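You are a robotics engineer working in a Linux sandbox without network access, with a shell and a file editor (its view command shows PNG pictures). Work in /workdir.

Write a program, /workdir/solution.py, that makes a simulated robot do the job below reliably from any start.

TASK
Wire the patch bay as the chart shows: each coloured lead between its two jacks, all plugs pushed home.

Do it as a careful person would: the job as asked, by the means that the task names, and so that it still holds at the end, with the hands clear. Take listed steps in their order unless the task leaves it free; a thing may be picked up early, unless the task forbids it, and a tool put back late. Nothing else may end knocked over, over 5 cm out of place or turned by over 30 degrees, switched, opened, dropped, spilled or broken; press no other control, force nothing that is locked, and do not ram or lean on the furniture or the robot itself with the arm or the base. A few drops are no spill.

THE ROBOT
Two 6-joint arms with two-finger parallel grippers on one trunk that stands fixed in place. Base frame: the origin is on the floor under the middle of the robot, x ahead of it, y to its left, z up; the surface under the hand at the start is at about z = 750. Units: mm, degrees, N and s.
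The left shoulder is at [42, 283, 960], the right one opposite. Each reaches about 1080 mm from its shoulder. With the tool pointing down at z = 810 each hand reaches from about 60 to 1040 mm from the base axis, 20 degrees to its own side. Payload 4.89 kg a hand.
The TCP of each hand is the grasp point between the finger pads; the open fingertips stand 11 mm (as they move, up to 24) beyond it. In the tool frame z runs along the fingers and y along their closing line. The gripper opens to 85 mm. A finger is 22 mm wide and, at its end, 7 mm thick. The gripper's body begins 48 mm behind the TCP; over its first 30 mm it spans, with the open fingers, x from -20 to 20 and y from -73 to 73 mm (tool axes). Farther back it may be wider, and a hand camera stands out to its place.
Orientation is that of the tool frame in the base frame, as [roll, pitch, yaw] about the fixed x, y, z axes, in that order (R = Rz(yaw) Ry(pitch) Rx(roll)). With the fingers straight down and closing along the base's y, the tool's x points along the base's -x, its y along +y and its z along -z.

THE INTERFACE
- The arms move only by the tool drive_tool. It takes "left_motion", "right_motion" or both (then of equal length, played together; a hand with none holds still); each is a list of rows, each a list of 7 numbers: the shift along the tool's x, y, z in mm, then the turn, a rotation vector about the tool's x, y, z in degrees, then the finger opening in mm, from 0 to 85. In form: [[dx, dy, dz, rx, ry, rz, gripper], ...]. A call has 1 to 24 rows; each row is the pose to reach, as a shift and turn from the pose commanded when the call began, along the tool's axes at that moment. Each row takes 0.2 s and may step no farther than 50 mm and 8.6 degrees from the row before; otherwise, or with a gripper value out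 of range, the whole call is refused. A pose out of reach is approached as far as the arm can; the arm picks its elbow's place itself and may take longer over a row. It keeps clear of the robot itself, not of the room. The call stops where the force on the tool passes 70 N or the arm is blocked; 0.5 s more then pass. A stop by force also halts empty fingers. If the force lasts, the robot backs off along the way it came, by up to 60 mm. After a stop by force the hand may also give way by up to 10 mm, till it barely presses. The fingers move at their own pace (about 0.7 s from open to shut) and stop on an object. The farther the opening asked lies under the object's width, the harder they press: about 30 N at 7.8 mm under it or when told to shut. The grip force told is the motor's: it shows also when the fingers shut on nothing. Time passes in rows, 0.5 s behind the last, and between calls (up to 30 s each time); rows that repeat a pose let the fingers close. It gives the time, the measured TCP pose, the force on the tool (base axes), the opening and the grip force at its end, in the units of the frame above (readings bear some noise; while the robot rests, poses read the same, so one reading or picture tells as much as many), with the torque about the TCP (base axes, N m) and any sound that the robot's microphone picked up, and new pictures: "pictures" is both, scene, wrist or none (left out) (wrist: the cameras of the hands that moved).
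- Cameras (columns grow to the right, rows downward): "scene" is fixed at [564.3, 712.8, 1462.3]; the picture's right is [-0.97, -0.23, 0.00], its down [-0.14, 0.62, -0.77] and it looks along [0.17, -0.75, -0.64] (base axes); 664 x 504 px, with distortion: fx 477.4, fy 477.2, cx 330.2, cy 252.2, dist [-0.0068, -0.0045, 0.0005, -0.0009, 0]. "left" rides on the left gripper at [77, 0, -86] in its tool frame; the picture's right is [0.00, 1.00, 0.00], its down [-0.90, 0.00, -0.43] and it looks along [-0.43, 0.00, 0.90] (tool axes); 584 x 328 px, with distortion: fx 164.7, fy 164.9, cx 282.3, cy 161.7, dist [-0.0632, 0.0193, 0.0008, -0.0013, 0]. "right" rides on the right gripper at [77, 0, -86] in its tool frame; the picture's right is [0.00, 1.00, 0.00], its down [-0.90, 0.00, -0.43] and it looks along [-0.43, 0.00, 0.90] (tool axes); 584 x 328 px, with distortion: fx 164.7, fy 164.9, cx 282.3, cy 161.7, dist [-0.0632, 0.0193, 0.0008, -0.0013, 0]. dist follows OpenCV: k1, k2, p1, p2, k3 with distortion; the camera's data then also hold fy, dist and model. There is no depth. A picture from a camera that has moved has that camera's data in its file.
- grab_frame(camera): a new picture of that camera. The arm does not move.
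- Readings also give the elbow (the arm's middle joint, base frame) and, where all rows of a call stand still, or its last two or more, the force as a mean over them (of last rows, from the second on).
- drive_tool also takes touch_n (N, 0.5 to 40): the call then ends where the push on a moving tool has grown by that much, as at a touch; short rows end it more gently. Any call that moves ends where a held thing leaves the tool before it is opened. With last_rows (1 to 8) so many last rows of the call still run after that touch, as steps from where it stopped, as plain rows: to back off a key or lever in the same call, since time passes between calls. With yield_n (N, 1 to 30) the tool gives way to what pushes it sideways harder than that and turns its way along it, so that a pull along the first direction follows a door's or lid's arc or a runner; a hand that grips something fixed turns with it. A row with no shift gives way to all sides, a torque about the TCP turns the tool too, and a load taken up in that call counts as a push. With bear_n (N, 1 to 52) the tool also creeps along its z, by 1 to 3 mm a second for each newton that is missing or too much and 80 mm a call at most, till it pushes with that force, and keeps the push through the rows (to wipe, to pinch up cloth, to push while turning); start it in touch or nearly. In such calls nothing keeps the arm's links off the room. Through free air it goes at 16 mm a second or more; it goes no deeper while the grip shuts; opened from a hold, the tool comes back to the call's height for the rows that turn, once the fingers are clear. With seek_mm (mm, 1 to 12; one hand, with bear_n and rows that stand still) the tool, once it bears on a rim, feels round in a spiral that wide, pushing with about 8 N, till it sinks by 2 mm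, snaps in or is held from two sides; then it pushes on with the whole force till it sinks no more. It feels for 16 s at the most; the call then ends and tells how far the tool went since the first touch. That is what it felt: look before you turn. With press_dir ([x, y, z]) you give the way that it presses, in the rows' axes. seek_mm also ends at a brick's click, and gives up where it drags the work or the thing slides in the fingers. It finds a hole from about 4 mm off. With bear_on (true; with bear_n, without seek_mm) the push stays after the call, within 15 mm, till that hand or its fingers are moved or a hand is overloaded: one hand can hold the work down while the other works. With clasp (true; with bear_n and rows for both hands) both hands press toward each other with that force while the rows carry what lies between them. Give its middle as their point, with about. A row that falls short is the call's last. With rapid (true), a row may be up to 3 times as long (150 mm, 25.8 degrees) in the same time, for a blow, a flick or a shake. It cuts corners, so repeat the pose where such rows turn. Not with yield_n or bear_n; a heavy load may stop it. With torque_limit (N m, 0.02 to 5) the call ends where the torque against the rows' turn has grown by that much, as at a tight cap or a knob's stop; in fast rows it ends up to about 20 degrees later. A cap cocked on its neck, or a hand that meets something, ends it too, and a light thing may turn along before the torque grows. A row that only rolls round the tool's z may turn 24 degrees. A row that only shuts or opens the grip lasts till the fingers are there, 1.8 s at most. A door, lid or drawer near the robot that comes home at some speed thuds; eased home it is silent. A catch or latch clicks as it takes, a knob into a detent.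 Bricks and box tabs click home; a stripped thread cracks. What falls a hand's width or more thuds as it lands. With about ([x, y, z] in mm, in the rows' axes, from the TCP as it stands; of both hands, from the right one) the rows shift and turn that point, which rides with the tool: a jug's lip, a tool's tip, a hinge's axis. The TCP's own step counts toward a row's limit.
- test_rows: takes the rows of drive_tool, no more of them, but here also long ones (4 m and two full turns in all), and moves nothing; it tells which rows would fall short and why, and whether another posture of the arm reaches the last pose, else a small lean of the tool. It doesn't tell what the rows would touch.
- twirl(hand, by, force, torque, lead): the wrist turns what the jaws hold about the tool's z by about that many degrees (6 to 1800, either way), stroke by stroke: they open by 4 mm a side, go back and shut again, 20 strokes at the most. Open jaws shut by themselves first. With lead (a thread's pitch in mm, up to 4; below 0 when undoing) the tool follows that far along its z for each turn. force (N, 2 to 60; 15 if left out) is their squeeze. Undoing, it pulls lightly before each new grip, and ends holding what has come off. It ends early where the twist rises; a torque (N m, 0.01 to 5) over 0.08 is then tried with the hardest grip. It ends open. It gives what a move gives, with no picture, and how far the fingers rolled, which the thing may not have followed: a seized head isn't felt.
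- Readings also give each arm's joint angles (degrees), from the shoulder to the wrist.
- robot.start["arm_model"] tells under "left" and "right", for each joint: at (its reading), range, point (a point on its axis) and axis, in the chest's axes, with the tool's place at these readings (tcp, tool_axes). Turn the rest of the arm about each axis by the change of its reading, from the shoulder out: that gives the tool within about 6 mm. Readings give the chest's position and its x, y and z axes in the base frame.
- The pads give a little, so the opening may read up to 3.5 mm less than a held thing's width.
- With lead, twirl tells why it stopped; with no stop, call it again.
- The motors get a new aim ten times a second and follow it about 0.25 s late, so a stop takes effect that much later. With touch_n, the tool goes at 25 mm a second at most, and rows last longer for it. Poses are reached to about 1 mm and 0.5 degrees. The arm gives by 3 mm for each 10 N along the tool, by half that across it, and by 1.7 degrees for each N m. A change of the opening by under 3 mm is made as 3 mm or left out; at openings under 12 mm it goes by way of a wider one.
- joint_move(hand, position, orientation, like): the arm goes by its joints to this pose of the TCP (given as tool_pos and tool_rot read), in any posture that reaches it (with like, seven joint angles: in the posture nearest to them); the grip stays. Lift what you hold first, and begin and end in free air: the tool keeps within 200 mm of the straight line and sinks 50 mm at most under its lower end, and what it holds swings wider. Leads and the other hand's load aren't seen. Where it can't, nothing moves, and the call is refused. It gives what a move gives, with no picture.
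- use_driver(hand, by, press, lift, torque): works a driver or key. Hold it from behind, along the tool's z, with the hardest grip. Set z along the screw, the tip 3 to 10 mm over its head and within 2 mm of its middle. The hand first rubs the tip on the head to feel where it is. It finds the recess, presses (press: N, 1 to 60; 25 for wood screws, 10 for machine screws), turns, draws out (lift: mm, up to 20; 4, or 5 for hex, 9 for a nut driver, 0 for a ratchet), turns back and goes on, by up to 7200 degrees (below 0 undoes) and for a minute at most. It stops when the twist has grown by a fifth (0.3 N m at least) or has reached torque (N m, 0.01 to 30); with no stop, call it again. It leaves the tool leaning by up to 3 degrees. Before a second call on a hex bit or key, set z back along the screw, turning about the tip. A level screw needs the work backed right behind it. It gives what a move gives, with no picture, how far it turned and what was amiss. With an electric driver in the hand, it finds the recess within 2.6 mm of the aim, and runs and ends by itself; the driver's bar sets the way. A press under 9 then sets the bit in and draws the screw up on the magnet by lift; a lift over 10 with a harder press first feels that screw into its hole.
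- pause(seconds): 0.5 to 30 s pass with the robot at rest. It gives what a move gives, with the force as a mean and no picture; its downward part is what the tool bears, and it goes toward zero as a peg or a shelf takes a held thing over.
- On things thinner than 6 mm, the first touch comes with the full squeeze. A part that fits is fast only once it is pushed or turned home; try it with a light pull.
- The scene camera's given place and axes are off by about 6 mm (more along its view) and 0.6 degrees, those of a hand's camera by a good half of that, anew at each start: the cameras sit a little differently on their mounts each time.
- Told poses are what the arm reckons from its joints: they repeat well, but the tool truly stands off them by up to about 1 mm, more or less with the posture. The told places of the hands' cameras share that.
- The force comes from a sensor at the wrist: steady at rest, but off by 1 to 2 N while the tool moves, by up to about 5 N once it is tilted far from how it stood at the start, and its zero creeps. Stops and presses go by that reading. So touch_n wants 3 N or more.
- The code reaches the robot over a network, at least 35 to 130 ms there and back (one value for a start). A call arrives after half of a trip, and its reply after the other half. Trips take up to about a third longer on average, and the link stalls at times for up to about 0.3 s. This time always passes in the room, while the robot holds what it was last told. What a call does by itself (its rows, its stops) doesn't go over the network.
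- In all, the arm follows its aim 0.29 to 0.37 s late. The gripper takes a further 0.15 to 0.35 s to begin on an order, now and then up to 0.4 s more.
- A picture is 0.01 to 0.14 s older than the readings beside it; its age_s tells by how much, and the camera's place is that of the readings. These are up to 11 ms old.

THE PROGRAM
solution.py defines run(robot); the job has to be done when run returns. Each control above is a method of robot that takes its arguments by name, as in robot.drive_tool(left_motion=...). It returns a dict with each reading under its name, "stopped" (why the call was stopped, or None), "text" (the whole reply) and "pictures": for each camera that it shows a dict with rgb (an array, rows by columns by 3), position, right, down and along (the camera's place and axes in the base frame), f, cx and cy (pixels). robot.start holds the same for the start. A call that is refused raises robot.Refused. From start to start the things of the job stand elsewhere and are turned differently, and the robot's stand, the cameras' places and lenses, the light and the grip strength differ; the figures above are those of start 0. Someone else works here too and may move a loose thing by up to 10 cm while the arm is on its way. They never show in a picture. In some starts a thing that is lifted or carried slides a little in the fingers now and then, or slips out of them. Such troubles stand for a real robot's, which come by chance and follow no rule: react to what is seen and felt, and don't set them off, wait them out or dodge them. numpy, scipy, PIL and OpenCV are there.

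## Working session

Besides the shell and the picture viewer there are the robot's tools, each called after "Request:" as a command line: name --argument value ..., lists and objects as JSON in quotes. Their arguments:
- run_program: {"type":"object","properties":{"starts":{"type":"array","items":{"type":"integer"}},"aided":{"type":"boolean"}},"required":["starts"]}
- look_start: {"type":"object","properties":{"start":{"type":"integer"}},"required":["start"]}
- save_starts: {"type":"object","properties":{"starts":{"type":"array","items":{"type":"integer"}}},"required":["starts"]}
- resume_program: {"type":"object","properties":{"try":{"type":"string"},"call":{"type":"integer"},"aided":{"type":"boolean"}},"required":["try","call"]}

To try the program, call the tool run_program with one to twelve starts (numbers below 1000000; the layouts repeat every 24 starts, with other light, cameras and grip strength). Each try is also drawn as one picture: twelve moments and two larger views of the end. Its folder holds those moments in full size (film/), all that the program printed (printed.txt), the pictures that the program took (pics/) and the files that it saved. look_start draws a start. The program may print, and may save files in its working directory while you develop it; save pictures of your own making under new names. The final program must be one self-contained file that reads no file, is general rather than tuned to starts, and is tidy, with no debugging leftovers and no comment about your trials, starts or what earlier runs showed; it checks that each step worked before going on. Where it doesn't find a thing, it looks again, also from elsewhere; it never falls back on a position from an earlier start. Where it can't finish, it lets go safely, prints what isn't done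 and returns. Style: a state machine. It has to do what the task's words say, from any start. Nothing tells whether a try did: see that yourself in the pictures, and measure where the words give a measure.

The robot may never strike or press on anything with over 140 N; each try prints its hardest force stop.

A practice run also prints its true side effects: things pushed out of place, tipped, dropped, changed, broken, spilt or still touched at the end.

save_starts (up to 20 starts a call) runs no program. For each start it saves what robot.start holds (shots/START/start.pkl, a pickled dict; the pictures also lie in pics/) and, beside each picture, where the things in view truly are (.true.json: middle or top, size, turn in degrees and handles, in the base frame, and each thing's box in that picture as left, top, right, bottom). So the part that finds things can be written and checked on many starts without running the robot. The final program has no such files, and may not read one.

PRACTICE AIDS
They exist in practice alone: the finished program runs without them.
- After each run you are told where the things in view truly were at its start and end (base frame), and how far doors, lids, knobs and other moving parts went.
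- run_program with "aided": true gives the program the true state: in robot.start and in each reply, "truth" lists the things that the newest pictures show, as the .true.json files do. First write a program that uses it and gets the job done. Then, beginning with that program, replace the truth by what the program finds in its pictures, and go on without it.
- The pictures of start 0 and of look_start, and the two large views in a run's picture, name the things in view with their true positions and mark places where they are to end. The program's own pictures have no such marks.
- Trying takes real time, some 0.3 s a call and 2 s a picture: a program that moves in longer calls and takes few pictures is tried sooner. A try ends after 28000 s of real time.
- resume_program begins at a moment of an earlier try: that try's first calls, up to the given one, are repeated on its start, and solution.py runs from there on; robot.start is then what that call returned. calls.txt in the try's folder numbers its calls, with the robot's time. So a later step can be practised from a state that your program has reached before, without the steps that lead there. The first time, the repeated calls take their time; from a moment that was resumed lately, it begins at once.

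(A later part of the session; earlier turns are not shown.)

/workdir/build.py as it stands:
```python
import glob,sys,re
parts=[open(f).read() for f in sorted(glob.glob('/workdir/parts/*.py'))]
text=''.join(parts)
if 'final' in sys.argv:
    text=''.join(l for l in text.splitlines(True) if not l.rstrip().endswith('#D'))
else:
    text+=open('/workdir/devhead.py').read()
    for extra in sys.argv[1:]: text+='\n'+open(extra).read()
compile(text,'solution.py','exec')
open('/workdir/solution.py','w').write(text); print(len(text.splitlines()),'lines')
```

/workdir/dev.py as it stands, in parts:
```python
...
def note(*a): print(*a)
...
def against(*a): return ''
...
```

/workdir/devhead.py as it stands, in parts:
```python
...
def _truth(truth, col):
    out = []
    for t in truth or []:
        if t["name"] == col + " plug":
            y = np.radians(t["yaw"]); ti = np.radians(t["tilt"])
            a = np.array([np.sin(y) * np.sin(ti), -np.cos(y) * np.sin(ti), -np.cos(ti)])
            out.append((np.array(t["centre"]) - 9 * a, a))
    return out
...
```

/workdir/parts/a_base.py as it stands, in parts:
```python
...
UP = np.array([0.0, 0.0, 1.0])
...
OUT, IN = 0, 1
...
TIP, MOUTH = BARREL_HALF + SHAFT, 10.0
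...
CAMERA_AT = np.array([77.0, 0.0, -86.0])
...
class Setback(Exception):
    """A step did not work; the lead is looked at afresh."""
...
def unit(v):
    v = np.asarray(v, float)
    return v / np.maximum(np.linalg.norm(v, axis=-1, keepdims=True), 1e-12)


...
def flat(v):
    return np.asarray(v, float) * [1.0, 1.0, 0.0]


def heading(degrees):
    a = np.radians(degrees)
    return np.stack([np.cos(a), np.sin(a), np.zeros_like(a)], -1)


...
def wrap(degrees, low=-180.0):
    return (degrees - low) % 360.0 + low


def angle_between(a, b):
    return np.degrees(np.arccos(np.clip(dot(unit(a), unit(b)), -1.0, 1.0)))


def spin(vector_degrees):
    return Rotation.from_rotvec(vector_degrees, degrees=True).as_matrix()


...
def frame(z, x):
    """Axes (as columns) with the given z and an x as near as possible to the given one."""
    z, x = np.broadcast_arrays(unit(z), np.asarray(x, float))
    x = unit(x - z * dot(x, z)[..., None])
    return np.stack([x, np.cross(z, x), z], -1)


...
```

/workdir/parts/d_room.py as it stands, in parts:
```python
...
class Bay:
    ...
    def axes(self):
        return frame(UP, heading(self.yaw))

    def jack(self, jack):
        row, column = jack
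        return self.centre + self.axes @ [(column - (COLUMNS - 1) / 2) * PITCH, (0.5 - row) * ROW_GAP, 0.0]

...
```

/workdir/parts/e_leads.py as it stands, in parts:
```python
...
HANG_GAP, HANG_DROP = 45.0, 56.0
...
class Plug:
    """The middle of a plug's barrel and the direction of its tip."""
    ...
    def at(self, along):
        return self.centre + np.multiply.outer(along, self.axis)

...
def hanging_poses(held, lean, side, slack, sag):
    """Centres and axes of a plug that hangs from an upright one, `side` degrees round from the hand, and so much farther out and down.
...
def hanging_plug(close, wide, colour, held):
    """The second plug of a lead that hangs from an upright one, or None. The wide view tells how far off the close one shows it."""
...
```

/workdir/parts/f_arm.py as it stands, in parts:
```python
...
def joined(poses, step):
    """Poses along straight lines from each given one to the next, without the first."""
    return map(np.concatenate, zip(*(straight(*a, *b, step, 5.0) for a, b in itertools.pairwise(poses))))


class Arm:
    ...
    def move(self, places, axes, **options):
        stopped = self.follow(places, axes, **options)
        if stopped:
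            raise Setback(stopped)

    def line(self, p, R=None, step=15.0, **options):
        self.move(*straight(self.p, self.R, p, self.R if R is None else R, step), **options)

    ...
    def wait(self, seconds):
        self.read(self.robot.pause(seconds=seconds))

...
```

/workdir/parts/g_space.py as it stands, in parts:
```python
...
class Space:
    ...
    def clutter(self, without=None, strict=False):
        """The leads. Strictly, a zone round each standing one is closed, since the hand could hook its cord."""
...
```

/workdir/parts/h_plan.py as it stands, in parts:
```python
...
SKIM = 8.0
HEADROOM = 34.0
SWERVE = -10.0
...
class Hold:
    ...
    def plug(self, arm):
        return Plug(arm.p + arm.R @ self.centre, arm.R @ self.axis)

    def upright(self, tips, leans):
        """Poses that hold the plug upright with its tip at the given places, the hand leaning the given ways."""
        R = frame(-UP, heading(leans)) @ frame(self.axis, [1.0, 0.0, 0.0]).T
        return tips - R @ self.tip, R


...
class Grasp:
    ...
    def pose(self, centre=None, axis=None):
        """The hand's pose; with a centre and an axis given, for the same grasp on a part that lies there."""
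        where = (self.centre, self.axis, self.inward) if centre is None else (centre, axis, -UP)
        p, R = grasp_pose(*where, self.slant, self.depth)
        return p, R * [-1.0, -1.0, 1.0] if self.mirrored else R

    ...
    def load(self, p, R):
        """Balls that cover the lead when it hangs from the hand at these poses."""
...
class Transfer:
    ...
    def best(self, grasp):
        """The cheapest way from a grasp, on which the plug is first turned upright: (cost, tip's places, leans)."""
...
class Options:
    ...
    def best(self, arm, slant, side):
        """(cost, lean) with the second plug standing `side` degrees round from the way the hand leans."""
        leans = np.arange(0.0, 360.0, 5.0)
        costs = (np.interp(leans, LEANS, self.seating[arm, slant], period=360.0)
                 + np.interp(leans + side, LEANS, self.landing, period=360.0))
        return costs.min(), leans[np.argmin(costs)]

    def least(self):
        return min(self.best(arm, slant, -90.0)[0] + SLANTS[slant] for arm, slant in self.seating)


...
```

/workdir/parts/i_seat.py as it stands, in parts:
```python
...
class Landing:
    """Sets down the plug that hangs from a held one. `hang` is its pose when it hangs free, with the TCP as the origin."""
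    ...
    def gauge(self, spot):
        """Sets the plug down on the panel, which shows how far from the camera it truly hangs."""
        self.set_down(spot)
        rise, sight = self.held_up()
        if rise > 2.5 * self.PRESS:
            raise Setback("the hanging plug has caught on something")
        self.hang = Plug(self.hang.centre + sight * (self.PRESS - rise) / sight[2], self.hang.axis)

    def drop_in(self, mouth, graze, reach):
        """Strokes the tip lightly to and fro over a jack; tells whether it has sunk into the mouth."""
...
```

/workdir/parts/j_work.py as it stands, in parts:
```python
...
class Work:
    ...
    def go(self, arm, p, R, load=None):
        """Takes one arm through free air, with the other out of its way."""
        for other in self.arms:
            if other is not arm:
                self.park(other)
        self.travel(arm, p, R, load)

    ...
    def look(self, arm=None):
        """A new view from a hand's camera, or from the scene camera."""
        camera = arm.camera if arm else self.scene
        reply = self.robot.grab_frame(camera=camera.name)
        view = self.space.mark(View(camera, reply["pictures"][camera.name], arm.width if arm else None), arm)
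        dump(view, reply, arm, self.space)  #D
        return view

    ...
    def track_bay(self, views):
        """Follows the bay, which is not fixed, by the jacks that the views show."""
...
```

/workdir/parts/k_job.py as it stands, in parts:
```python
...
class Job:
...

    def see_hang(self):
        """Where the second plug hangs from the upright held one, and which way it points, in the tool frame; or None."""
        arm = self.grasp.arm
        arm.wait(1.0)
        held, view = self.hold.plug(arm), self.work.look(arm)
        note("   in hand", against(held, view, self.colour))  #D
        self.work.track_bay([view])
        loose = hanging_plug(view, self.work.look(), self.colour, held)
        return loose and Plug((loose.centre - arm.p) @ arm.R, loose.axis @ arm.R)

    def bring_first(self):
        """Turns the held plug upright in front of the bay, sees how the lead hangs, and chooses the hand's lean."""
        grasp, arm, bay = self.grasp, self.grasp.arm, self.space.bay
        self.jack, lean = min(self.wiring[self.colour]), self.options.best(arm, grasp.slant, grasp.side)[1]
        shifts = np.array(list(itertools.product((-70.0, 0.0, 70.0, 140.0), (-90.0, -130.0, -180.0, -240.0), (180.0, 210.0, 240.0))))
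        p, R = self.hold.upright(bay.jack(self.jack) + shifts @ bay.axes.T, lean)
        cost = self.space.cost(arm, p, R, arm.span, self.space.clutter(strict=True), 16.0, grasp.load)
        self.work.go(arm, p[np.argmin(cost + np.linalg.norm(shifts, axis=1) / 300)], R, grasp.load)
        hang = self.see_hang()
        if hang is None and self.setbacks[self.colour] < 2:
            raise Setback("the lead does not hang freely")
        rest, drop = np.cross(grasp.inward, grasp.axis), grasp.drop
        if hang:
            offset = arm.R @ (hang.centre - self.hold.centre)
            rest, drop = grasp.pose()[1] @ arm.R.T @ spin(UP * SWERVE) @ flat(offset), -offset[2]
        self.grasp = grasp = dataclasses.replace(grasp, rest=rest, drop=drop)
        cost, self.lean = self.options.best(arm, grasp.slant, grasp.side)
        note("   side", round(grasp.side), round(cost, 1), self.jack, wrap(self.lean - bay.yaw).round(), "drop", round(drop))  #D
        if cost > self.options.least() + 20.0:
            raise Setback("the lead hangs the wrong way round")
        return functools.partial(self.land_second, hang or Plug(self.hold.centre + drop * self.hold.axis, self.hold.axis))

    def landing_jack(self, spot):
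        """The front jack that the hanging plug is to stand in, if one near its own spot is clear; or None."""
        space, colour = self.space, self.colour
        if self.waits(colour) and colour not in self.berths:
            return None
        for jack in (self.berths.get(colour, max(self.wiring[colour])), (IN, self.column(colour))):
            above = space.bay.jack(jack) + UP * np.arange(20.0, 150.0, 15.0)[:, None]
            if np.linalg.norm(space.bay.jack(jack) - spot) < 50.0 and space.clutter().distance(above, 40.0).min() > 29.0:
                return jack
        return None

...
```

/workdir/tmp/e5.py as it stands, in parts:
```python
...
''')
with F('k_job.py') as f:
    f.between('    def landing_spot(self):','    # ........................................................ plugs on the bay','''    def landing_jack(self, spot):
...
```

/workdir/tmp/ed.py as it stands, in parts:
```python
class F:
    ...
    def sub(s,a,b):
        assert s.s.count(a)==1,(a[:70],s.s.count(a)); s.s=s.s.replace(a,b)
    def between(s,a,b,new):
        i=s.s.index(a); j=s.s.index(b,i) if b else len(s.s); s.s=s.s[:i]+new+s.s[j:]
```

```bash
cd /workdir && cat parts/h_plan.py
```

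```text
# --------------------------------------------------------------------- grasps

PAD_CORNER = np.array([-11.0, 0.0, 23.7])
SLANTS = {35.0: 0.0, 45.0: 1.0, 28.0: 1.0}
CARRYING_SLANTS = ((32, False), (42, False), (55, False), (70, False), (90, False), (58, True), (72, True))
LEANS = np.arange(0.0, 360.0, 15.0)
FULL_DEPTH = 12.0
BY_NECK = 28.5
SKIM = 8.0
HEADROOM = 34.0
SWERVE = -10.0
HOVER = HANG_DROP + HEADROOM


def grasp_pose(centre, axis, inward, slant, depth):
    """The pose that pinches a rod with the tool's z at `slant` to it and a pad's corner `depth` past its axis."""
    s = np.radians(slant)
    R = frame(axis * np.cos(s) + inward * np.sin(s), axis)
    return centre + inward * depth + axis * (11.0 - 22.0 * np.sin(s)) - R @ PAD_CORNER, R


def backed_off(p, R, share=1.0):
    """Where the hand stands before it goes in for a grasp, and after it has let go."""
    return p + share * (20.0 * UP - 45.0 * R[..., 2])


def approach_cost(space, arm, p, R, opening, clutter, berth=6.0):
    return np.max([space.cost(arm, backed_off(p, R, share), R, opening, clutter, berth) for share in (0.0, 0.3, 0.65, 1.0)], axis=0)


class Hold:
    """How a plug sits in the hand, which pinches it so far behind the barrel's middle."""

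    def __init__(self, slant, depth, behind=0.0):
        p, R = grasp_pose(behind * UP, -UP, heading(0.0), slant, depth)
        self.centre, self.axis = -R.T @ p, -R.T @ UP

    @property
    def tip(self):
        return self.centre + TIP * self.axis

    def plug(self, arm):
        return Plug(arm.p + arm.R @ self.centre, arm.R @ self.axis)

    def upright(self, tips, leans):
        """Poses that hold the plug upright with its tip at the given places, the hand leaning the given ways."""
        R = frame(-UP, heading(leans)) @ frame(self.axis, [1.0, 0.0, 0.0]).T
        return tips - R @ self.tip, R


@dataclasses.dataclass
class Grasp:
    """One way to pinch a plug or, where there is no plug, a cord.

    `rest` points to the rest of the lead; `drop` tells how far the other plug hangs below this one when it is upright."""
    arm: Arm
    plug: Plug
    centre: np.ndarray
    axis: np.ndarray
    inward: np.ndarray
    rest: np.ndarray
    slant: float
    depth: float
    opening: float = OPEN
    mirrored: bool = False
    length: float = LEG + TIP + 15.0
    cost: float = 0.0
    behind: float = 0.0
    drop: float = HANG_DROP

    @property
    def lift(self):
        """The shift that takes a loose plug off the panel, or out of a jack, so that it can be turned upright."""
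        way = -self.plug.axis if self.plug.axis[2] < (-0.55 if self.behind else -0.8) else UP
        return way * max(PANEL_Z + SKIM + TIP + self.behind - self.centre[2], 4.0) / way[2]

    @property
    def side(self):
        """Where the rest of the lead lies, in degrees round the pinched part from the side that the hand is on."""
        return np.degrees(np.arctan2(self.rest @ np.cross(self.axis, self.inward), -self.rest @ self.inward))

    def pose(self, centre=None, axis=None):
        """The hand's pose; with a centre and an axis given, for the same grasp on a part that lies there."""
        where = (self.centre, self.axis, self.inward) if centre is None else (centre, axis, -UP)
        p, R = grasp_pose(*where, self.slant, self.depth)
        return p, R * [-1.0, -1.0, 1.0] if self.mirrored else R

    def onto(self, plug):
        """The same grasp on the plug as it was seen anew."""
        axis = plug.axis * np.sign(self.axis @ self.plug.axis)
        depth = min(self.depth, plug.centre[2] - TABLE_Z - 1.0) if self.inward[2] < -0.9 else self.depth
        return dataclasses.replace(self, plug=plug, centre=plug.at(-self.behind), axis=axis, inward=frame(axis, self.inward)[:, 0], depth=depth)

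    def load(self, p, R):
        """Balls that cover the lead when it hangs from the hand at these poses."""
        place, axes = self.pose()
        held = p + R @ axes.T @ (self.centre - place)
        if self.plug is None:
            return held[:, None] - UP * np.linspace(40.0, self.length - 20.0, 6)[:, None], np.full(6, 30.0)
        axis, aside = R @ axes.T @ self.plug.axis, R @ axes.T @ frame(self.axis, self.rest)[:, 0]
        way = unit(0.45 * aside - axis)
        loose, bend = held + 95.0 * flat(way) + UP * (160.0 * way[:, 2:] - 144.0 - self.drop), held - 80.0 * axis
        balls = [held + 36.0 * axis, bend, (bend + loose) / 2 + 30.0 * UP, loose + 50.0 * UP, loose + 10.0 * UP, loose - 28.0 * UP]
        return np.stack(balls, 1), np.array([8.0, 12.0, 20.0, 20.0, 20.0, 20.0])

    def laying(self, bends, ways, steps):
        """Poses that lay the hanging lead out with its bend at the given places and its tips pointing the given ways.

        The tips touch first, then the hand sinks away from them and keeps the cord drawn."""
        left, side = np.cross(UP, ways), np.copysign(1.0, self.side)
        if self.plug is None:
            centres, axes, run, rise, power = bends, -side * left, 1.3 * self.length, 0.92 * self.length, 1.2
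        else:
            sense = np.sign(self.axis @ self.plug.axis)
            centres, axes = bends + LEG * ways - sense * side * LEG_GAP / 2 * left, sense * ways
            run, rise, power = 185.0, 248.0, 2.6
        p, R = self.pose(flat(centres) + UP * (TABLE_Z + self.depth + 2.5), axes)
        share = np.linspace(1.0, 0.0, steps)[:, None]
        places = p[..., None, :] + ways[..., None, :] * run * share ** power + UP * rise * share
        return places, np.repeat(R[..., None, :, :], steps, axis=-3)


def feasible(space, grasps, clutter):
    """Those of one arm's grasps that can be reached, with their costs; the fingers open less where room is short."""
    p, R = map(np.array, zip(*(grasp.pose() for grasp in grasps)))
    wide, narrow = (approach_cost(space, grasps[0].arm, p, R, opening, clutter) for opening in (OPEN, NARROW))
    return [dataclasses.replace(grasp, opening=OPEN if a <= b else NARROW, cost=grasp.cost + min(a, b))
            for grasp, a, b in zip(grasps, wide, narrow + 2.0) if min(a, b) < BLOCKED]


def beside(own, centre, axis, ahead, behind):
    """A lead's beads without those that belong between the fingers."""
    return own[segment_distance(own[:, :3], centre + ahead * axis, centre - behind * axis) > 9.0]


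def wiring_grasps(space, arm, plug, rest, clutter, behind=0.0):
    """Grasps from which the plug can be stood upright on the bay."""
    down = frame(plug.axis, [1e-3, 0.0, -1.0])[:, 0]
    ways = [(down, 6.0, 0.5)] + [(spin(plug.axis * roll) @ down, FULL_DEPTH, 0.0) for roll in LEANS]
    return feasible(space, [Grasp(arm, plug, plug.at(-behind), plug.axis, inward, rest, slant, depth, cost=extra + SLANTS[slant], behind=behind)
                            for slant in SLANTS for inward, depth, extra in ways], clutter)


def cord_holds(lead):
    """Places where a lying cord runs clearly: (point, direction, way to the rest, distance from the bend, curvature)."""
    cord = lead.cord[lead.cord[:, 3] < 4.5, :3]
    if len(cord) == 0:
        return
    stout = np.average(lead.beads[:, :3], axis=0, weights=np.maximum(lead.beads[:, 3] - CORD_R, 0.01) ** 3)
    out = np.linalg.norm(cord - stout, axis=1)
    bend = cord[out > out.max() - 4.0].mean(0)
    for k, point in enumerate(cord):
        near, off = flat(cord[np.linalg.norm(cord - point, axis=1) < 17.0] - point), np.linalg.norm(point - bend)
        _, spread, axes = np.linalg.svd(near - near.mean(0))
        if (off < 45.0 or k % 2) and len(near) > 2 and spread[1] < 0.4 * spread[0] and np.linalg.norm(near.mean(0)) < 6.0:
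            yield point, axes[0], cord.mean(0) - point, 1.15 * off, spread[1] / spread[0]


def carrying_grasps(space, arm, lead, others):
    """Grasps by which a lead on the table can be laid somewhere else. A cord that is pinched at its bend keeps a kink."""
    rods = [Grasp(arm, plug, plug.centre, plug.axis, -UP, lead.rest(plug), 0.0, 9.0) for plug in lead.plugs]
    rods += [Grasp(arm, None, point, axis, -UP, rest, 0.0, 13.0, length=Grasp.length + off,
                   cost=3.0 + 7.0 * ramp(off, 36.0, 20.0) + max(off - 40.0, 0.0) / 12 + 6.0 * curvature)
             for point, axis, rest, off, curvature in cord_holds(lead)]
    found = []
    for rod in rods:
        depth = min(rod.centre[2] - TABLE_Z - 1.0, rod.depth)
        cost = rod.cost + (0.0 if rod.plug else 1.5 * ramp(depth, 6.0, 2.0))
        grasps = [dataclasses.replace(rod, axis=sign * rod.axis, inward=frame(rod.axis, -UP)[:, 0], slant=slant, depth=depth,
                                      mirrored=mirrored, cost=cost + abs(slant - 65.0) / 40)
                  for sign in (1, -1) for slant, mirrored in CARRYING_SLANTS]
        own = beside(lead.beads, rod.centre, rod.axis, *((TIP, 60.0) if rod.plug else (28.0, 28.0)))
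        stiff = (own[:, 3] > 3.0) | (rod.plug is not None)
        found += feasible(space, grasps, others.plus([own[stiff]], [own[~stiff]]))
    return sorted(found, key=lambda grasp: grasp.cost)


# ------------------------------------------------------- plans at the patch bay

def seating_cost(space, arm, hold, goal, clutter, heights):
    """For each lean, the cost of bringing the plug down till its tip is at the goal, and letting go."""
    p, R = hold.upright(goal, LEANS)
    coming = [space.cost(arm, p + UP * height, R, 14.0, clutter) for height in heights]
    return approach_cost(space, arm, p, R, NARROW, clutter) + 0.5 * np.max(coming, axis=0)


class Transfer:
    """The cheapest ways to skim a lead's second plug to a goal, round the leads that already stand."""

    def __init__(self, space, arm, hold, anchor, goal, clutter):
        self.space, self.arm, self.hold, bay = space, arm, hold, space.bay
        cells = bay.jack(anchor) + np.array([bay.axes @ [PITCH / 2 * i, ROW_GAP / 4 * j, 0.0]
                                             for i in range(-15, 16) for j in range(-9, 10)])
        reach = max(115.0, np.linalg.norm(flat(goal - bay.jack(anchor))) + 25.0)
        self.cells = cells = cells[np.linalg.norm(cells - bay.jack(anchor), axis=1) < reach]
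        first = seated_plug(bay, anchor)
        self.clutter = clutter = clutter.plus([first.beads()[:6]], [beads(first.at(-np.arange(35.0, 100.0, 10.0)), 4.0)])
        crowded = ramp(clutter.distance(cells[:, None] + UP * np.arange(0.0, 40.0, 12.0)[:, None], 20.0).min(1), 13.0, 7.0)
        last = self.cell(goal)
        final = seating_cost(space, arm, hold, goal, clutter, [SHAFT]) + 20.0 * crowded[last]
        self.to_go = np.full((len(cells), len(LEANS)), np.inf)
        if final.min() >= BLOCKED:
            return
        toward = angle_between(heading(LEANS), (bay.jack(anchor) - cells)[:, None] + 1e-6 * UP)
        cost = space.cost(arm, *hold.upright(cells[:, None] + UP * SKIM, LEANS), 14.0, clutter) + 5.0 * ramp(toward, 90.0, 20.0)
        cost += (25.0 * ramp(np.linalg.norm(cells - bay.jack(anchor), axis=1), 32.0, 16.0) + 10.0 * crowded)[:, None]
        index = np.arange(cost.size).reshape(cost.shape)
        a, b = np.array(sorted(cKDTree(cells).query_pairs(27.0))).T
        for one, other in space.spans():
            cost += 8.0 * ramp(segment_distance(cells, one, other), 24.0, 10.0)[:, None]
            across = (cells - one) @ np.cross(UP, other - one)
            under = (across[a] * across[b] <= 0) & (segment_distance((cells[a] + cells[b]) / 2, one, other) < 14.0)
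            a, b = a[~under], b[~under]
        steps = np.linalg.norm(cells[a] - cells[b], axis=1)[:, None] / 20.0 * np.ones(len(LEANS))
        starts = np.r_[index[a].ravel(), index.ravel()]
        ends = np.r_[index[b].ravel(), np.roll(index, 1, axis=1).ravel()]
        weights = np.r_[steps.ravel(), np.full(cost.size, 0.8)] * (0.2 + 0.15 * (cost.ravel()[starts] + cost.ravel()[ends]))
        free = np.maximum(cost.ravel()[starts], cost.ravel()[ends]) < BLOCKED
        landing = final < BLOCKED
        graph = sparse.coo_matrix((np.r_[weights[free], 0.01 + (final + 0.5 * cost[last])[landing]],
                                   (np.r_[starts[free], index[last, landing]], np.r_[ends[free], [cost.size] * landing.sum()])),
                                  shape=(cost.size + 1,) * 2)
        to_go, self.onward = csgraph.dijkstra(graph.tocsr(), False, cost.size, return_predecessors=True)
        self.to_go = to_go[:-1].reshape(cost.shape) + 0.5 * cost

    def cell(self, points):
        return np.argmin(np.linalg.norm(flat(self.cells - points[..., None, :]), axis=-1), axis=-1)

    def entries(self, grasp):
        """The cells and leans near a grasp, with what it costs to go on from each."""
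        gaps = np.linalg.norm(flat(self.cells - grasp.centre - grasp.lift), axis=1)
        turns = np.abs(wrap(LEANS - lean_of(grasp.pose()[1], grasp.plug.axis)))
        cells, leans = np.nonzero((gaps < gaps.min() + 20.0)[:, None] & (turns < 38.0))
        return cells, leans, self.to_go[cells, leans] + gaps[cells] / 60.0 + turns[leans] / 60.0

    def best(self, grasp):
        """The cheapest way from a grasp, on which the plug is first turned upright: (cost, tip's places, leans)."""
        (p, R), (cells, leans, cost) = grasp.pose(), self.entries(grasp)
        for k, pose in enumerate(zip(*self.hold.upright(self.cells[cells] + UP * SKIM, LEANS[leans]))):
            if cost[k] < BLOCKED:
                cost[k] += 0.2 * self.space.cost(self.arm, *straight(p + grasp.lift, R, *pose, 9.0, 5.0), 14.0, self.clutter).clip(max=25.0).sum()
        best = np.argmin(cost)
        return (cost[best], *self.path(cells[best], leans[best])) if cost[best] < BLOCKED else (BLOCKED, None, None)

    def path(self, cell, lean):
        states = [cell * len(LEANS) + lean]
        while self.onward[states[-1]] != self.to_go.size:
            states.append(self.onward[states[-1]])
        cells, leans = np.divmod(states, len(LEANS))
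        return self.cells[cells] + UP * SKIM, LEANS[leans]


def lean_of(R, axis):
    """The way the hand leans once the plug it holds has been turned upright."""
    return bearing(swing(axis, -UP) @ -R[:, 2])


def plan_second(space, colour, goal, holds=(0.0,)):
    """The best way to take a lead's loose plug, by one of the holds, and skim it to a goal: (cost, grasp, tip's places, leans)."""
    (first, plug), anchor, others = space.ends(colour), space.jacks_of(colour)[0], space.clutter(colour)
    transfers = functools.cache(lambda arm, slant, behind: Transfer(space, arm, Hold(slant, FULL_DEPTH, behind), anchor, goal, others))
    grasps, best = [], (BLOCKED, None, None, None)
    for arm, behind in itertools.product(space.arms, holds):
        clutter = others.plus([first.beads()[:6]], [beside(space.cord(colour), plug.centre, plug.axis, TIP, 50.0 + behind)])
        grasps += wiring_grasps(space, arm, plug, first.centre - plug.centre, clutter, behind)
    taking = [grasp.cost + 2.0 * grasp.arm.parked + grasp.behind / 7 for grasp in grasps]
    bounds = [cost + transfers(grasp.arm, grasp.slant, grasp.behind).entries(grasp)[2].min() for cost, grasp in zip(taking, grasps)]
    for k in np.argsort(bounds)[:16]:
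        if bounds[k] < best[0]:
            grasp = grasps[k]
            cost, *path = transfers(grasp.arm, grasp.slant, grasp.behind).best(grasp)
            best = min(best, (cost + taking[k], grasp, *path), key=lambda plan: plan[0])
    return best


def wiring_cost(space, colour, jack):
    """What it costs to bring a lead's loose plug home; more if it is in the way of another lead or of the back row."""
    anchor, plug = space.ends(colour)
    ahead = (plug.at(np.array([-BARREL_HALF, TIP])) - anchor.centre) @ space.bay.axes[:, 1]
    in_the_way = not stands(plug, space.bay) and ahead.max() > -20.0 or space.clutter(colour).distance(plug.beads()[:, :3], 20.0).min() < 9.0
    return plan_second(space, colour, space.bay.bottom(jack))[0] + 25.0 * in_the_way


class Options:
    """What it costs to seat a lead's first plug, by arm, slant, the hand's lean and where the second plug comes to stand.

    The hand leans to the right, over the empty part of the bay, and the second plug stands in front, if possible toward `landing`."""

    def __init__(self, space, colour, jack, landing, tried):
        bay, clutter = space.bay, space.clutter(colour)
        again = sum(1.5 * ramp(np.abs(wrap(LEANS - lean)), 15.0, 0.0) for lean in tried)
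        self.seating = {(arm, slant): again + seating_cost(space, arm, Hold(slant, 6.0), bay.bottom(jack), clutter, [SHAFT, 75.0, SHAFT + HOVER])
                        for arm in space.arms for slant in SLANTS}
        spots = bay.jack(jack) + HANG_GAP * heading(LEANS)
        column = spots[:, None] + UP * np.arange(20.0, 150.0, 15.0)[:, None]
        crowded = 10.0 * ramp(clutter.distance(column, 40.0).min(1), 28.0, 8.0)
        off_panel = 12.0 * ramp(bay.box().distance(spots - UP * BAY_HEIGHT / 2), -15.0, 0.0)
        astray = wrap(LEANS - bay.yaw - landing)
        self.landing = crowded + off_panel + (astray / 15.0) ** 2 + 5.0 * ramp(astray, -8.0, -28.0)

    def best(self, arm, slant, side):
        """(cost, lean) with the second plug standing `side` degrees round from the way the hand leans."""
        leans = np.arange(0.0, 360.0, 5.0)
        costs = (np.interp(leans, LEANS, self.seating[arm, slant], period=360.0)
                 + np.interp(leans + side, LEANS, self.landing, period=360.0))
        return costs.min(), leans[np.argmin(costs)]

    def least(self):
        return min(self.best(arm, slant, -90.0)[0] + SLANTS[slant] for arm, slant in self.seating)


# ------------------------------------------------------------ laying a lead down

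def laid_out(bends, ways):
    """Points along leads at rest, with their bends at the given places and their tips pointing the given ways."""
    along = np.r_[0.0, np.repeat(np.linspace(20.0, LEG + TIP, 8), 2)][:, None]
    across = np.r_[0.0, np.tile([-LEG_GAP / 2, LEG_GAP / 2], 8)][:, None]
    return bends[..., None, :] + along * ways[..., None, :] + across * np.cross(UP, ways)[..., None, :]


class Places:
    """Where a lead can be laid in the clear, the best place first; with options, so that it is easy to wire from there."""

    def __init__(self, space, colour, options=None):
        self.space, self.clutter, table = space, space.clutter(colour), space.table
        spots = np.array([table.point(depth, side, BARREL_R) for depth in np.arange(table.front + 45, table.front + 480, 25.0)
                          for side in np.arange(table.right + 150, table.left - 60, 40.0)])
        middles, ways = np.repeat(spots, len(LEANS), axis=0), np.tile(heading(LEANS), (len(spots), 1))
        bends = middles - ways * (LEG + TIP) / 2
        points = laid_out(bends, ways)
        gap = np.min([box.distance(points) for box in space.fixtures()] + [table.margin(points) - 20.0], axis=(0, 2))
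        gap[gap > 14.0] = np.minimum(gap[gap > 14.0], self.clutter.distance(points[gap > 14.0], 90.0).min(1) - 15.0)
        bends, ways, middles, cost = (values[gap > 14.0] for values in (bends, ways, middles, penalty(gap, 40.0, 14.0)))
        if options is None:
            along, across, _ = ((middles - space.bay.centre) @ space.bay.axes).T
            cost += 6.0 * ramp(np.abs(along), 330.0, 230.0) * (across < 0)
        else:
            cost += self._wiring_cost(options, bends, ways)
        order = np.argsort(cost)[:400]
        self.bends, self.ways, self.costs = bends[order], ways[order], cost[order]

    def _wiring_cost(self, options, bends, ways):
        centres = bends + LEG * ways + LEG_GAP / 2 * np.cross(UP, ways) + 10.0 * UP
        cost = np.full(len(bends), BLOCKED)
        for arm in self.space.arms:
            wiring = options.best(arm, 35.0, -90.0)[0]
            open_to = np.flatnonzero(cost > wiring)
            poses = {skew: grasp_pose(centres[open_to], ways[open_to] @ spin(UP * skew), -UP, 35.0, 6.0) for skew in (-20.0, 0.0, 20.0)}
            taking = [np.minimum(self.space.cost(arm, *pose, OPEN, self.clutter, 12.0), 12.0 if skew else BLOCKED) for skew, pose in poses.items()]
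            cost[open_to] = np.minimum(cost[open_to], wiring + np.mean(taking, axis=0))
        return cost

    def choose(self, grasp):
        """The best place for a lead that is held so: (cost, bend, way of its tips)."""
        if len(self.costs) == 0:
            return np.inf, None, None
        places, axes = grasp.laying(self.bends, self.ways, 4)
        laying = self.space.cost(grasp.arm, places, axes, OPEN, self.clutter).max(1)
        arriving = self.space.cost(grasp.arm, places[:, 0], axes[:, 0], OPEN, self.space.clutter(strict=True), 16.0)
        turning = np.abs(grasp.arm.kinematics.solve(places[:, 0], axes[:, 0])[0] - grasp.arm.kinematics.solve(*grasp.pose())[0]).max(1)
        costs = self.costs + np.maximum(laying, arriving) + turning / 150 + np.linalg.norm(self.bends - grasp.centre, axis=1) / 400
        best = np.argmin(costs)
        return costs[best], self.bends[best], self.ways[best]


def plan_move(space, colour, options=None):
    """The best way to lay a lead somewhere else: (cost, grasp, bend, way of its tips)."""
    places, best = Places(space, colour, options), (np.inf, None, None, None)
    for arm in space.arms:
        for grasp in carrying_grasps(space, arm, space.lying[colour], places.clutter)[:14]:
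            if grasp.cost + places.costs.min(initial=np.inf) >= best[0]:
                break
            cost, bend, way = places.choose(grasp)
            if grasp.cost + cost < best[0]:
                best = (grasp.cost + cost, grasp, bend, way)
    return best
```

```bash
cd /workdir/tmp && cat > e6.py <<'EOF'
from ed import F
with F('k_job.py') as f:
    f.between("    def see_hang(self):", "    def landing_jack(self, spot):", '''    def see_hang(self):
        """Where the second plug hangs from the upright held one, and which way it points, in the tool frame; or None."""
        arm = self.grasp.arm
        arm.wait(1.0)
        held, view = self.hold.plug(arm), self.work.look(arm)
        note("   in hand", against(held, view, self.colour))  #D
        self.work.track_bay([view])
        loose = hanging_plug(view, self.work.look(), self.colour, held)
        return loose and Plug((loose.centre - arm.p) @ arm.R, loose.axis @ arm.R)

    def bring_first(self):
        """Turns the held plug upright in front of the bay, sees how the lead hangs, and chooses the hand's lean."""
        grasp, arm, bay = self.grasp, self.grasp.arm, self.space.bay
        self.jack, lean = min(self.wiring[self.colour]), self.options.best(arm, grasp.slant, grasp.side)[1]
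        shifts = np.array(list(itertools.product((-70.0, 0.0, 70.0, 140.0), (-90.0, -130.0, -180.0, -240.0), (180.0, 210.0, 240.0))))
        p, R = self.hold.upright(bay.jack(self.jack) + shifts @ bay.axes.T, lean)
        cost = self.space.cost(arm, p, R, arm.span, self.space.clutter(strict=True), 16.0, grasp.load)
        self.work.go(arm, p[np.argmin(cost + np.linalg.norm(shifts, axis=1) / 300)], R, grasp.load)
        hang = self.see_hang()
        if hang is None and self.setbacks[self.colour] < 2:
            raise Setback("the lead does not hang freely")
        hang = hang or self.hold.hang(grasp.side, grasp.drop)
        offset = arm.R @ (hang.centre - self.hold.centre)
        rest = grasp.pose()[1] @ arm.R.T @ spin(UP * SWERVE) @ flat(offset)
        self.grasp = grasp = dataclasses.replace(grasp, rest=rest, drop=-offset[2])
        cost, self.lean = self.options.best(arm, grasp.slant, grasp.side)
        note("   side", round(grasp.side), round(cost, 1), self.jack, wrap(self.lean - bay.yaw).round(), "drop", round(grasp.drop))  #D
        if cost > self.options.least() + 20.0:
            raise Setback("the lead hangs the wrong way round")
        return functools.partial(self.land_second, hang)

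''')
with F('h_plan.py') as f:
    f.sub('''        return tips - R @ self.tip, R
''', '''        return tips - R @ self.tip, R

    def hang(self, side, drop):
        """How the lead's other plug should hang, in the tool frame, while this one is upright."""
        R = self.upright(np.zeros(3), 0.0)[1]
        (centre,), (axis,) = hanging_poses(Plug(R @ self.centre, -UP), 0.0, *np.c_[[side, 0.0, drop - HANG_DROP]])
        return Plug(centre @ R, axis @ R)
''')
    f.sub("(astray / 15.0) ** 2", "(astray / 19.0) ** 2")
EOF
python3 e6.py; cd ..; cat tmp/ed.py; sed -n 262,318p parts/k_job.py; cat parts/j_work.py
```

```text
class F:
    def __init__(s,f): s.f='/workdir/parts/'+f if '/' not in f else f; s.s=open(s.f).read()
    def __enter__(s): return s
    def __exit__(s,t,*a):
        if t is None: open(s.f,'w').write(s.s)
    def sub(s,a,b):
        assert s.s.count(a)==1,(a[:70],s.s.count(a)); s.s=s.s.replace(a,b)
    def between(s,a,b,new):
        i=s.s.index(a); j=s.s.index(b,i) if b else len(s.s); s.s=s.s[:i]+new+s.s[j:]

    def bring_first(self):
        """Turns the held plug upright in front of the bay, sees how the lead hangs, and chooses the hand's lean."""
        grasp, arm, bay = self.grasp, self.grasp.arm, self.space.bay
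        self.jack, lean = min(self.wiring[self.colour]), self.options.best(arm, grasp.slant, grasp.side)[1]
        shifts = np.array(list(itertools.product((-70.0, 0.0, 70.0, 140.0), (-90.0, -130.0, -180.0, -240.0), (180.0, 210.0, 240.0))))
        p, R = self.hold.upright(bay.jack(self.jack) + shifts @ bay.axes.T, lean)
        cost = self.space.cost(arm, p, R, arm.span, self.space.clutter(strict=True), 16.0, grasp.load)
        self.work.go(arm, p[np.argmin(cost + np.linalg.norm(shifts, axis=1) / 300)], R, grasp.load)
        hang = self.see_hang()
        if hang is None and self.setbacks[self.colour] < 2:
            raise Setback("the lead does not hang freely")
        hang = hang or self.hold.hang(grasp.side, grasp.drop)
        offset = arm.R @ (hang.centre - self.hold.centre)
        rest = grasp.pose()[1] @ arm.R.T @ spin(UP * SWERVE) @ flat(offset)
        self.grasp = grasp = dataclasses.replace(grasp, rest=rest, drop=-offset[2])
        cost, self.lean = self.options.best(arm, grasp.slant, grasp.side)
        note("   side", round(grasp.side), round(cost, 1), self.jack, wrap(self.lean - bay.yaw).round(), "drop", round(grasp.drop))  #D
        if cost > self.options.least() + 20.0:
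            raise Setback("the lead hangs the wrong way round")
        return functools.partial(self.land_second, hang)

    def landing_jack(self, spot):
        """The front jack that the hanging plug is to stand in, if one near its own spot is clear; or None."""
        space, colour = self.space, self.colour
        if self.waits(colour) and colour not in self.berths:
            return None
        for jack in (self.berths.get(colour, max(self.wiring[colour])), (IN, self.column(colour))):
            above = space.bay.jack(jack) + UP * np.arange(20.0, 150.0, 15.0)[:, None]
            if np.linalg.norm(space.bay.jack(jack) - spot) < 50.0 and space.clutter().distance(above, 40.0).min() > 29.0:
                return jack
        return None

    def land_second(self, hang):
        """Sets the hanging plug down first, in a jack's mouth if it can be got to drop in."""
        grasp, arm, bay = self.grasp, self.grasp.arm, self.space.bay
        R = self.hold.upright(np.zeros(3), self.lean)[1]
        spot = bay.jack(self.jack) + max(np.linalg.norm(grasp.rest), HANG_GAP) * heading(self.lean + grasp.side)
        jack = self.landing_jack(spot)
        first = bay.jack(jack) + 11.0 * bay.axes[:, 1] if jack else spot
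        self.work.go(arm, first + HEADROOM * UP - R @ hang.at(TIP), R, grasp.load)
        arm.tether = arm.p
        self.searched.clear()
        hang = self.see_hang() or hang
        note("   landing", ((spot - bay.jack(self.jack)) @ bay.axes).round(), jack)  #D
        landing = Landing(self.work, arm, self.colour, Plug(R @ hang.centre, R @ hang.axis))
        landing.gauge(first)
        if jack and any(landing.drop_in(self.space.bay.jack(jack), *way) for way in ((4.0, 9.0), (2.5, 9.0), (5.5, 12.0))):
            spot = self.space.bay.bottom(jack) + (SHAFT - MOUTH) * UP
        elif jack:
            landing.set_down(spot)
        return functools.partial(self.seat_plug, Plug(spot + TIP * UP, -UP, 0.0))

    # ........................................................ plugs on the bay

    def seat_plug(self, landed=None):
        arm, space, colour = self.grasp.arm, self.space, self.colour


# ---------------------------------------------------------- moving and looking

class Work:
    """The moves and the looks that the job's steps are made of."""

    def __init__(self, robot):
        self.robot = robot
        pictures = robot.start["pictures"]
        self.arms = [Arm(robot, name) for name in ("left", "right")]
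        self.scene = Camera("scene", pictures["scene"])
        views = [View(self.scene, pictures["scene"])] + [View(arm.camera, pictures[arm.name], arm.width) for arm in self.arms]
        self.space = Space(self.arms, Table(views), views[0].told_place)
        self.chart_guess = 0.0, None

    def travel(self, arm, p, R, load=None):
        """A hand that has been among the cords feels its way until it is out of their reach."""
        route = Route(self.space, arm, p, R, load)
        places, axes = route.poses(0.55 if load or route.daring or arm.tether is not None else 1.0)
        if route.daring:
            arm.tether = arm.p
            arm.feel_along(places, axes)
            places, axes, arm.tether = places[:0], axes[:0], None
        elif arm.tether is not None:
            near = np.sum(np.maximum.accumulate(np.linalg.norm(places - arm.tether, axis=1)) < CORD_LENGTH + 70.0)
            arm.feel_along(places[:near], axes[:near])
            places, axes, arm.tether = places[near:], axes[near:], None
        arm.move(places, axes)
        if load is None:
            arm.tare()

    def go(self, arm, p, R, load=None):
        """Takes one arm through free air, with the other out of its way."""
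        for other in self.arms:
            if other is not arm:
                self.park(other)
        self.travel(arm, p, R, load)

    def park(self, arm):
        if not arm.parked:
            self.travel(arm, *self.space.rest_pose(arm))
            arm.grip(OPEN)
            arm.stand_by()
            arm.parked = True

    def overview(self):
        """A view from the scene camera with both arms drawn back."""
        for arm in sorted(self.arms, key=lambda arm: arm.p[2]):
            self.park(arm)
        return self.look()

    def look(self, arm=None):
        """A new view from a hand's camera, or from the scene camera."""
        camera = arm.camera if arm else self.scene
        reply = self.robot.grab_frame(camera=camera.name)
        view = self.space.mark(View(camera, reply["pictures"][camera.name], arm.width if arm else None), arm)
        dump(view, reply, arm, self.space)  #D
        return view

    def look_at(self, points, outlook, taken=(), arms=None):
        """A view of the points unlike those taken, by the same arm as they, or else by the arm that is best placed."""
        arms = arms or [arm for arm in self.arms if not taken or arm.camera is taken[0].camera]
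        plans = [(*self.space.viewpoint(arm, points, outlook, taken), arm) for arm in arms]
        cost, p, R, arm = min(plans, key=lambda plan: plan[0] + 1.5 * plan[3].parked)
        note("   look_at", arm.name, [round(plan[0], 1) for plan in plans], p.round())  #D
        if cost >= BLOCKED:
            raise Setback("there is no place to look from")
        self.go(arm, p, R)
        arm.grip(OPEN)
        return self.look(arm)

    def sweep(self):
        """Views of the whole table: from the scene camera, then from the hands, one stretch after the other."""
        table = self.space.table
        yield self.overview()
        yield self.look()
        for side in np.linspace(table.left - 170, table.right + 170, 5):
            for depth in (table.front + 130, table.front + 400):
                patch = plane_grid(table.point(depth, side), table.axes, (110, 140), 70.0).reshape(-1, 3)
                with contextlib.suppress(Setback):
                    yield self.look_at(patch, Outlook((300.0, 380.0, 460.0), (40.0, 55.0, 70.0)))

    def face_chart(self):
        """Views from the front of what has looked most like the chart."""
        views = []
        while len(views) < 3 and (chart := self.chart_guess[1]):
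            outlook = Outlook((240.0, 290.0, 350.0, 420.0), (25.0, 38.0, 50.0), 25.0, 22.0, flat(chart.axes[:, 2]))
            views.append(self.look_at(np.array([chart.spot(*jack) for jack in JACKS]), outlook, views))
            yield views[-1]

    def find_fixtures(self, view):
        """Takes the chart and the bay from a wide view; tells whether the bay is new or has been moved."""
        space, table = self.space, self.space.table
        middle, square = (table.left + table.right) / 2, bearing(table.axes[:, 0]) - 90.0
        chart, strength = search_chart(view, table.point(table.front + 400, middle), 360, square + np.arange(-44.0, 45.0, 2.0))
        note("   fixtures: chart", chart.foot.round(), round(chart.yaw, 1), round(strength, 3))  #D
        self.chart_guess = max(self.chart_guess, (strength, chart), key=lambda guess: guess[0])
        if strength > 0.5:
            space.chart = chart
        bay, strength = search_bay([view], table.point(table.front + 280, middle), 320, square + np.arange(-44.0, 45.0), space.seated)
        before = search_bay([view], space.bay.centre, 4.0, [space.bay.yaw], space.seated)[1] if space.bay else 0.0
        note("   fixtures: bay", bay.centre.round(), round(bay.yaw, 1), round(strength, 3), round(before, 3))  #D
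        moved = strength > max(0.025, 1.08 * before) and (space.bay is None or np.abs(bay.jacks() - space.bay.jacks()).max() > 6.0)
        if moved:
            space.bay = bay
        space.mark(view, next((arm for arm in self.arms if arm.camera is view.camera), None))
        return moved

    def view_bay(self, count, arms=None):
        views = []
        for _ in range(count):
            views.append(self.look_at(self.space.bay.jacks(), Outlook((170.0, 210.0, 260.0, 320.0), (52.0, 66.0, 80.0)), views, arms))
        return views

    def locate_bay(self, views, shifts=(0.0,)):
        """Finds the bay near its place in a hand's views, and which of the shifts of the camera along its view fits best."""
        space, camera, matches = self.space, views[0].camera, []
        for mount in camera.mount + np.outer(shifts, np.eye(6)[2]):
            camera.mount = mount
            matches.append((*search_bay(views, space.bay.centre, 56.0, space.bay.yaw + np.arange(-4.0, 4.1, 0.5), space.seated, 1.0, 4.0), mount))
        bay, strength, camera.mount = max(matches, key=lambda match: match[1])
        note("   locate", (bay.centre - space.bay.centre).round(1), round(bay.yaw - space.bay.yaw, 1), camera.mount[2].round(1), round(strength, 3))  #D
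        if strength < 0.03:
            raise Setback("the bay is not where it seemed to be")
        space.bay = bay

    def calibrate(self, arm):
        """Learns from views of the jacks how this arm's camera sits."""
        space, views = self.space, self.view_bay(5, [arm])
        arm.camera.mount = np.zeros(6)
        self.locate_bay(views, (0.0, -6.0, 6.0, -12.0, 12.0))
        for least in (16, 30, 45):
            sightings = [sighting for view in views for sighting in sight_jacks(view, space.bay, 7.0, space.seated)]
            if len(sightings) < least:
                raise Setback("too few jacks show")
            space.bay = fit_bay(sightings, space.bay, arm.camera)
            note("   calibrate", arm.name, len(sightings), space.bay.centre.round(1), round(space.bay.yaw, 2), arm.camera.mount.round(2))  #D

    def align_scene(self, view):
        """Corrects the scene camera's place by where its view shows the bay."""
        bay = self.space.bay
        seen, strength = search_bay([view], bay.centre, 24.0, [bay.yaw], self.space.seated, 1.0)
        if strength > 0.02:
            self.scene.mount[:3] += view.told_axes.T @ (bay.centre - seen.centre)
        note("   align", (bay.centre - seen.centre).round(1), round(strength, 3))  #D

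    def track_bay(self, views):
        """Follows the bay, which is not fixed, by the jacks that the views show."""
        space = self.space
        sightings = [s for view in views for s in sight_jacks(view, space.bay, 6.0, space.taken())]
        if len(sightings) > 1:
            bay = fit_bay(sightings, space.bay)
            note("   bay", len(sightings), (bay.centre - space.bay.centre).round(1), round(bay.yaw - space.bay.yaw, 2))  #D
            space.bay = bay

    def sense_standing(self, views, sure):
        """Follows the leads on the bay. A loose plug that no longer shows at its place is doubted, unless it is sure."""
        space, close = self.space, len(views) > 2
        for colour, plug in space.loose.items():
            if plug.score and colour not in sure:
                seen = refine_plug(views, colour, plug) if close else plug
                if close and seen.score > 0.5 and angle_between(seen.axis, plug.axis) < 25.0:
                    plug = seen
                missing = absence(views, colour, plug, 3.0 if close else 8.0)
                if close or missing > 0.15: note("   standing", colour, round(seen.score, 2), (seen.centre - space.loose[colour].centre).round(1), "absence", round(missing, 2), against(plug, views[-1], colour))  #D
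                space.loose[colour] = Plug(plug.centre, plug.axis, plug.score * (missing < 0.2))
        for colour in set(space.seated.values()) if close else ():
            space.sags[colour] = space.sags.get(colour, Sag()).refit(views, colour, arch(*space.ends(colour)))

    def sense_fallen(self, colour):
        """Looks for the plugs of a lead that has fallen on the bay; gives the views taken."""
        space, views = self.space, self.view_bay(4)
        spots = plane_grid(space.bay.centre, space.bay.axes, BAY_HALF + 30.0, 4.5).reshape(-1, 1, 3) + UP * np.arange(-20.0, 60.0, 4.5)[:, None]
        plugs = find_plugs(views, colour, spots[space.bay.box().distance(spots) > 4.0], False)
        plugs = [plug for plug in plugs if plug.score > 0.55 and space.bay.sunk(plug.at(TIP)) < 6.0]
        space.lying.pop(colour, None)
        if plugs:
            space.lying[colour] = Lead(NO_BEADS, plugs[:2])
        show(views, space)  #D
        return views

    def judge_seated(self):
        """How clearly each seated plug shows at its full depth, from 0 to 1."""
        space, scores = self.space, {}
        shifts = np.mgrid[-3:3.1:1.5, -3:3.1:1.5, -1.5:3.1:1.5].reshape(3, -1).T
        for _, jacks in itertools.groupby(sorted(space.seated, key=lambda jack: jack[1]), key=lambda jack: jack[1] // 3):
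            plugs, views = {jack: seated_plug(space.bay, jack) for jack in jacks}, []
            for _ in range(4):
                views.append(self.look_at(np.array([plug.centre for plug in plugs.values()]),
                                          Outlook((140.0, 170.0, 210.0, 260.0), (36.0, 46.0, 56.0), 55.0, 27.0), views))
            for jack, plug in plugs.items():
                fits = [plug_scores([view], space.seated[jack], plug.centre + shifts, np.tile(plug.axis, (len(shifts), 1))) for view in views]
                scores[jack] = np.sort(fits, axis=0)[1:].mean(0).max()
        note("   judged", {jack: round(score, 2) for jack, score in scores.items()})  #D
        return scores

    def sense_leads(self, views, colours, centre=None):
        """Updates the leads that lie on the table: all over it, or closely and with their plugs round a centre."""
        space, table = self.space, self.space.table
        close = centre is not None
        step = 1.5 if close else 3.0
        floor = (plane_grid(flat(centre) + UP * LYING_Z, table.axes, (240, 240), step) if close else
                 plane_grid(table.point(table.front + 290, (table.left + table.right) / 2, BARREL_R), table.axes,
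                            (350, (table.left - table.right) / 2), step))
        outside = (table.margin(floor) < -15) | (floor @ table.axes[:, 0] > table.front + 630) | (space.bay.box().distance(floor) < 1)
        floor[outside] = np.nan
        for colour in sorted(colours, key=lambda c: c == "white"):
            cord = trace_lead(views, colour, table, floor, step)
            if colour == "white":
                for plug in (plug for other, lead in space.lying.items() if other != colour for plug in lead.plugs):
                    cord = cord[plug.distance(cord[:, :3]) > 6.0]
            plugs = lying_plugs(views, colour, cord) if close else []
            known = space.lying.pop(colour, None)
            if known:
                shown = np.sum([view.sample(known.beads[:, :3], view.layer(colour, True))[:, 1] > 0.9 for view in views], axis=0)
                within = np.abs((known.beads[:, :3] - centre) @ table.axes).max(1) < 236 if close else True
                unseen = known.beads[~(within & (shown > 0))]
                if len(unseen) and len(cord):
                    gaps = cKDTree(cord[:, :2]).query(unseen[:, :2])[0]
                    if gaps.min() < 60:
                        unseen = unseen[gaps > 12]
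                    elif len(cord) > 0.6 * len(unseen) and (plugs or not close):
                        unseen = NO_BEADS
                    else:
                        cord, plugs = NO_BEADS, []
                cord = np.concatenate([cord, unseen])
            if len(cord) > 5:
                space.lying[colour] = Lead(cord, plugs)
        show(views, space)  #D
```

```bash
cd /workdir && cat > tmp/pick.py <<'EOF'
import pickle,sys
out={}
for s,c in zip(map(int,sys.argv[1::2]),sys.argv[2::2]):
    st=pickle.load(open(f'/workdir/shots/{s}/start.pkl','rb')); out[round(st['left_tool_pos'][0])]=c
print(out)
EOF
ls shots | tr '\n' ' '; python3 tmp/pick.py 200 red 201 yellow 202 green 203 white 204 blue 207 white 208 blue 209 yellow
```

```text
0 1 10 11 113 115 116 12 13 14 15 16 17 18 19 2 20 200 201 202 203 204 205 206 207 208 209 21 210 211 212 213 214 215 216 217 218 219 22 220 221 222 223 224 225 226 227 228 229 23 230 231 232 233 234 235 236 237 238 239 240 241 242 243 244 245 246 247 248 249 250 251 252 253 254 255 256 257 258 259 260 261 262 263 264 265 266 267 268 269 270 271 272 273 274 275 276 3 4 5 6 7 8 9 {420: 'red', 551: 'yellow', 612: 'green', 534: 'white', 598: 'blue', 548: 'white', 547: 'blue', 647: 'yellow'}
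```

```bash
cd /workdir && cat > tmp/x_land.py <<'EOF'
_COL = {420: 'red', 551: 'yellow', 612: 'green', 534: 'white', 598: 'blue', 548: 'white', 547: 'blue', 647: 'yellow'}
class Job(Job):
    trial = 0
    def turn(self, colour):
        return (0, colour != _COL[round(self.work.robot.start['left_tool_pos'][0])], (0, 0))
    def landing(self, colour): return -97.0 if colour == "red" else super().landing(colour)
    def landing_jack(self, spot): return (IN, 0) if self.colour == "red" else super().landing_jack(spot)
    def true_tip(self):
        arm = self.grasp.arm
        v = self.work.look(arm); ps = sorted(_truth(v.truth, self.colour), key=lambda q: -np.linalg.norm(q[0] - self.hold.plug(arm).centre))
        c, a = ps[0]; return c + TIP * a, angle_between(a, -UP)
    def land_second(self, hang):
        grasp, arm, bay = self.grasp, self.grasp.arm, self.space.bay
        R = self.hold.upright(np.zeros(3), self.lean)[1]
        spot = bay.jack(self.jack) + max(np.linalg.norm(grasp.rest), HANG_GAP) * heading(self.lean + grasp.side)
        jack = self.landing_jack(spot)
        note("JACK", self.colour, jack)
        first = bay.jack(jack) + 11.0 * bay.axes[:, 1]
        self.work.go(arm, first + HEADROOM * UP - R @ hang.at(TIP), R, grasp.load)
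        rng = np.random.default_rng(int(arm.p[0] * 10))
        for trial in range(12):
            arm.line(first + HEADROOM * UP - R @ hang.at(TIP), R)
            hang = self.see_hang() or hang
            mouth = self.space.bay.jack(jack)
            free = self.true_tip()[0] - arm.p
            landing = Landing(self.work, arm, self.colour, Plug(R @ hang.centre, R @ hang.axis))
            sight = unit(landing.hang.centre - arm.R @ CAMERA_AT); ax = frame(UP, sight)
            landing.hang = Plug(landing.hang.centre + sight * rng.normal() * 3.0 + rng.normal(size=3) * 0.7, landing.hang.axis)
            e0 = landing.hang.at(TIP) - free
            landing.gauge(first)
            e1 = landing.hang.at(TIP) - free
            way = [(4.0, 9.0), (2.5, 9.0), (5.5, 9.0), (1.0, 9.0)][trial % 4]
            said = landing.drop_in(mouth, *way)
            t1, a1 = self.true_tip()
            arm.move(*joined([(arm.p, arm.R), self.hold.upright(self.space.bay.jack(self.jack) + SKIM * UP, self.lean)], 5.0))
            t2, a2 = self.true_tip(); t1 -= mouth; t2 -= mouth
            note("TRIAL", way, "e0", (e0 @ ax).round(1), "e1", (e1 @ ax).round(1), "|", (t1 @ ax).round(), round(a1), "said", said, "|", (t2 @ ax).round(), round(a2), "CAPT" if t2[2] < -4 and np.linalg.norm(flat(t2)) < 6 else "miss")
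            arm.line(arm.p + 95 * UP, step=10.0)
        return None
EOF
python3 build.py tmp/x_abort.py tmp/x_land.py
```

```text
3040 lines
```

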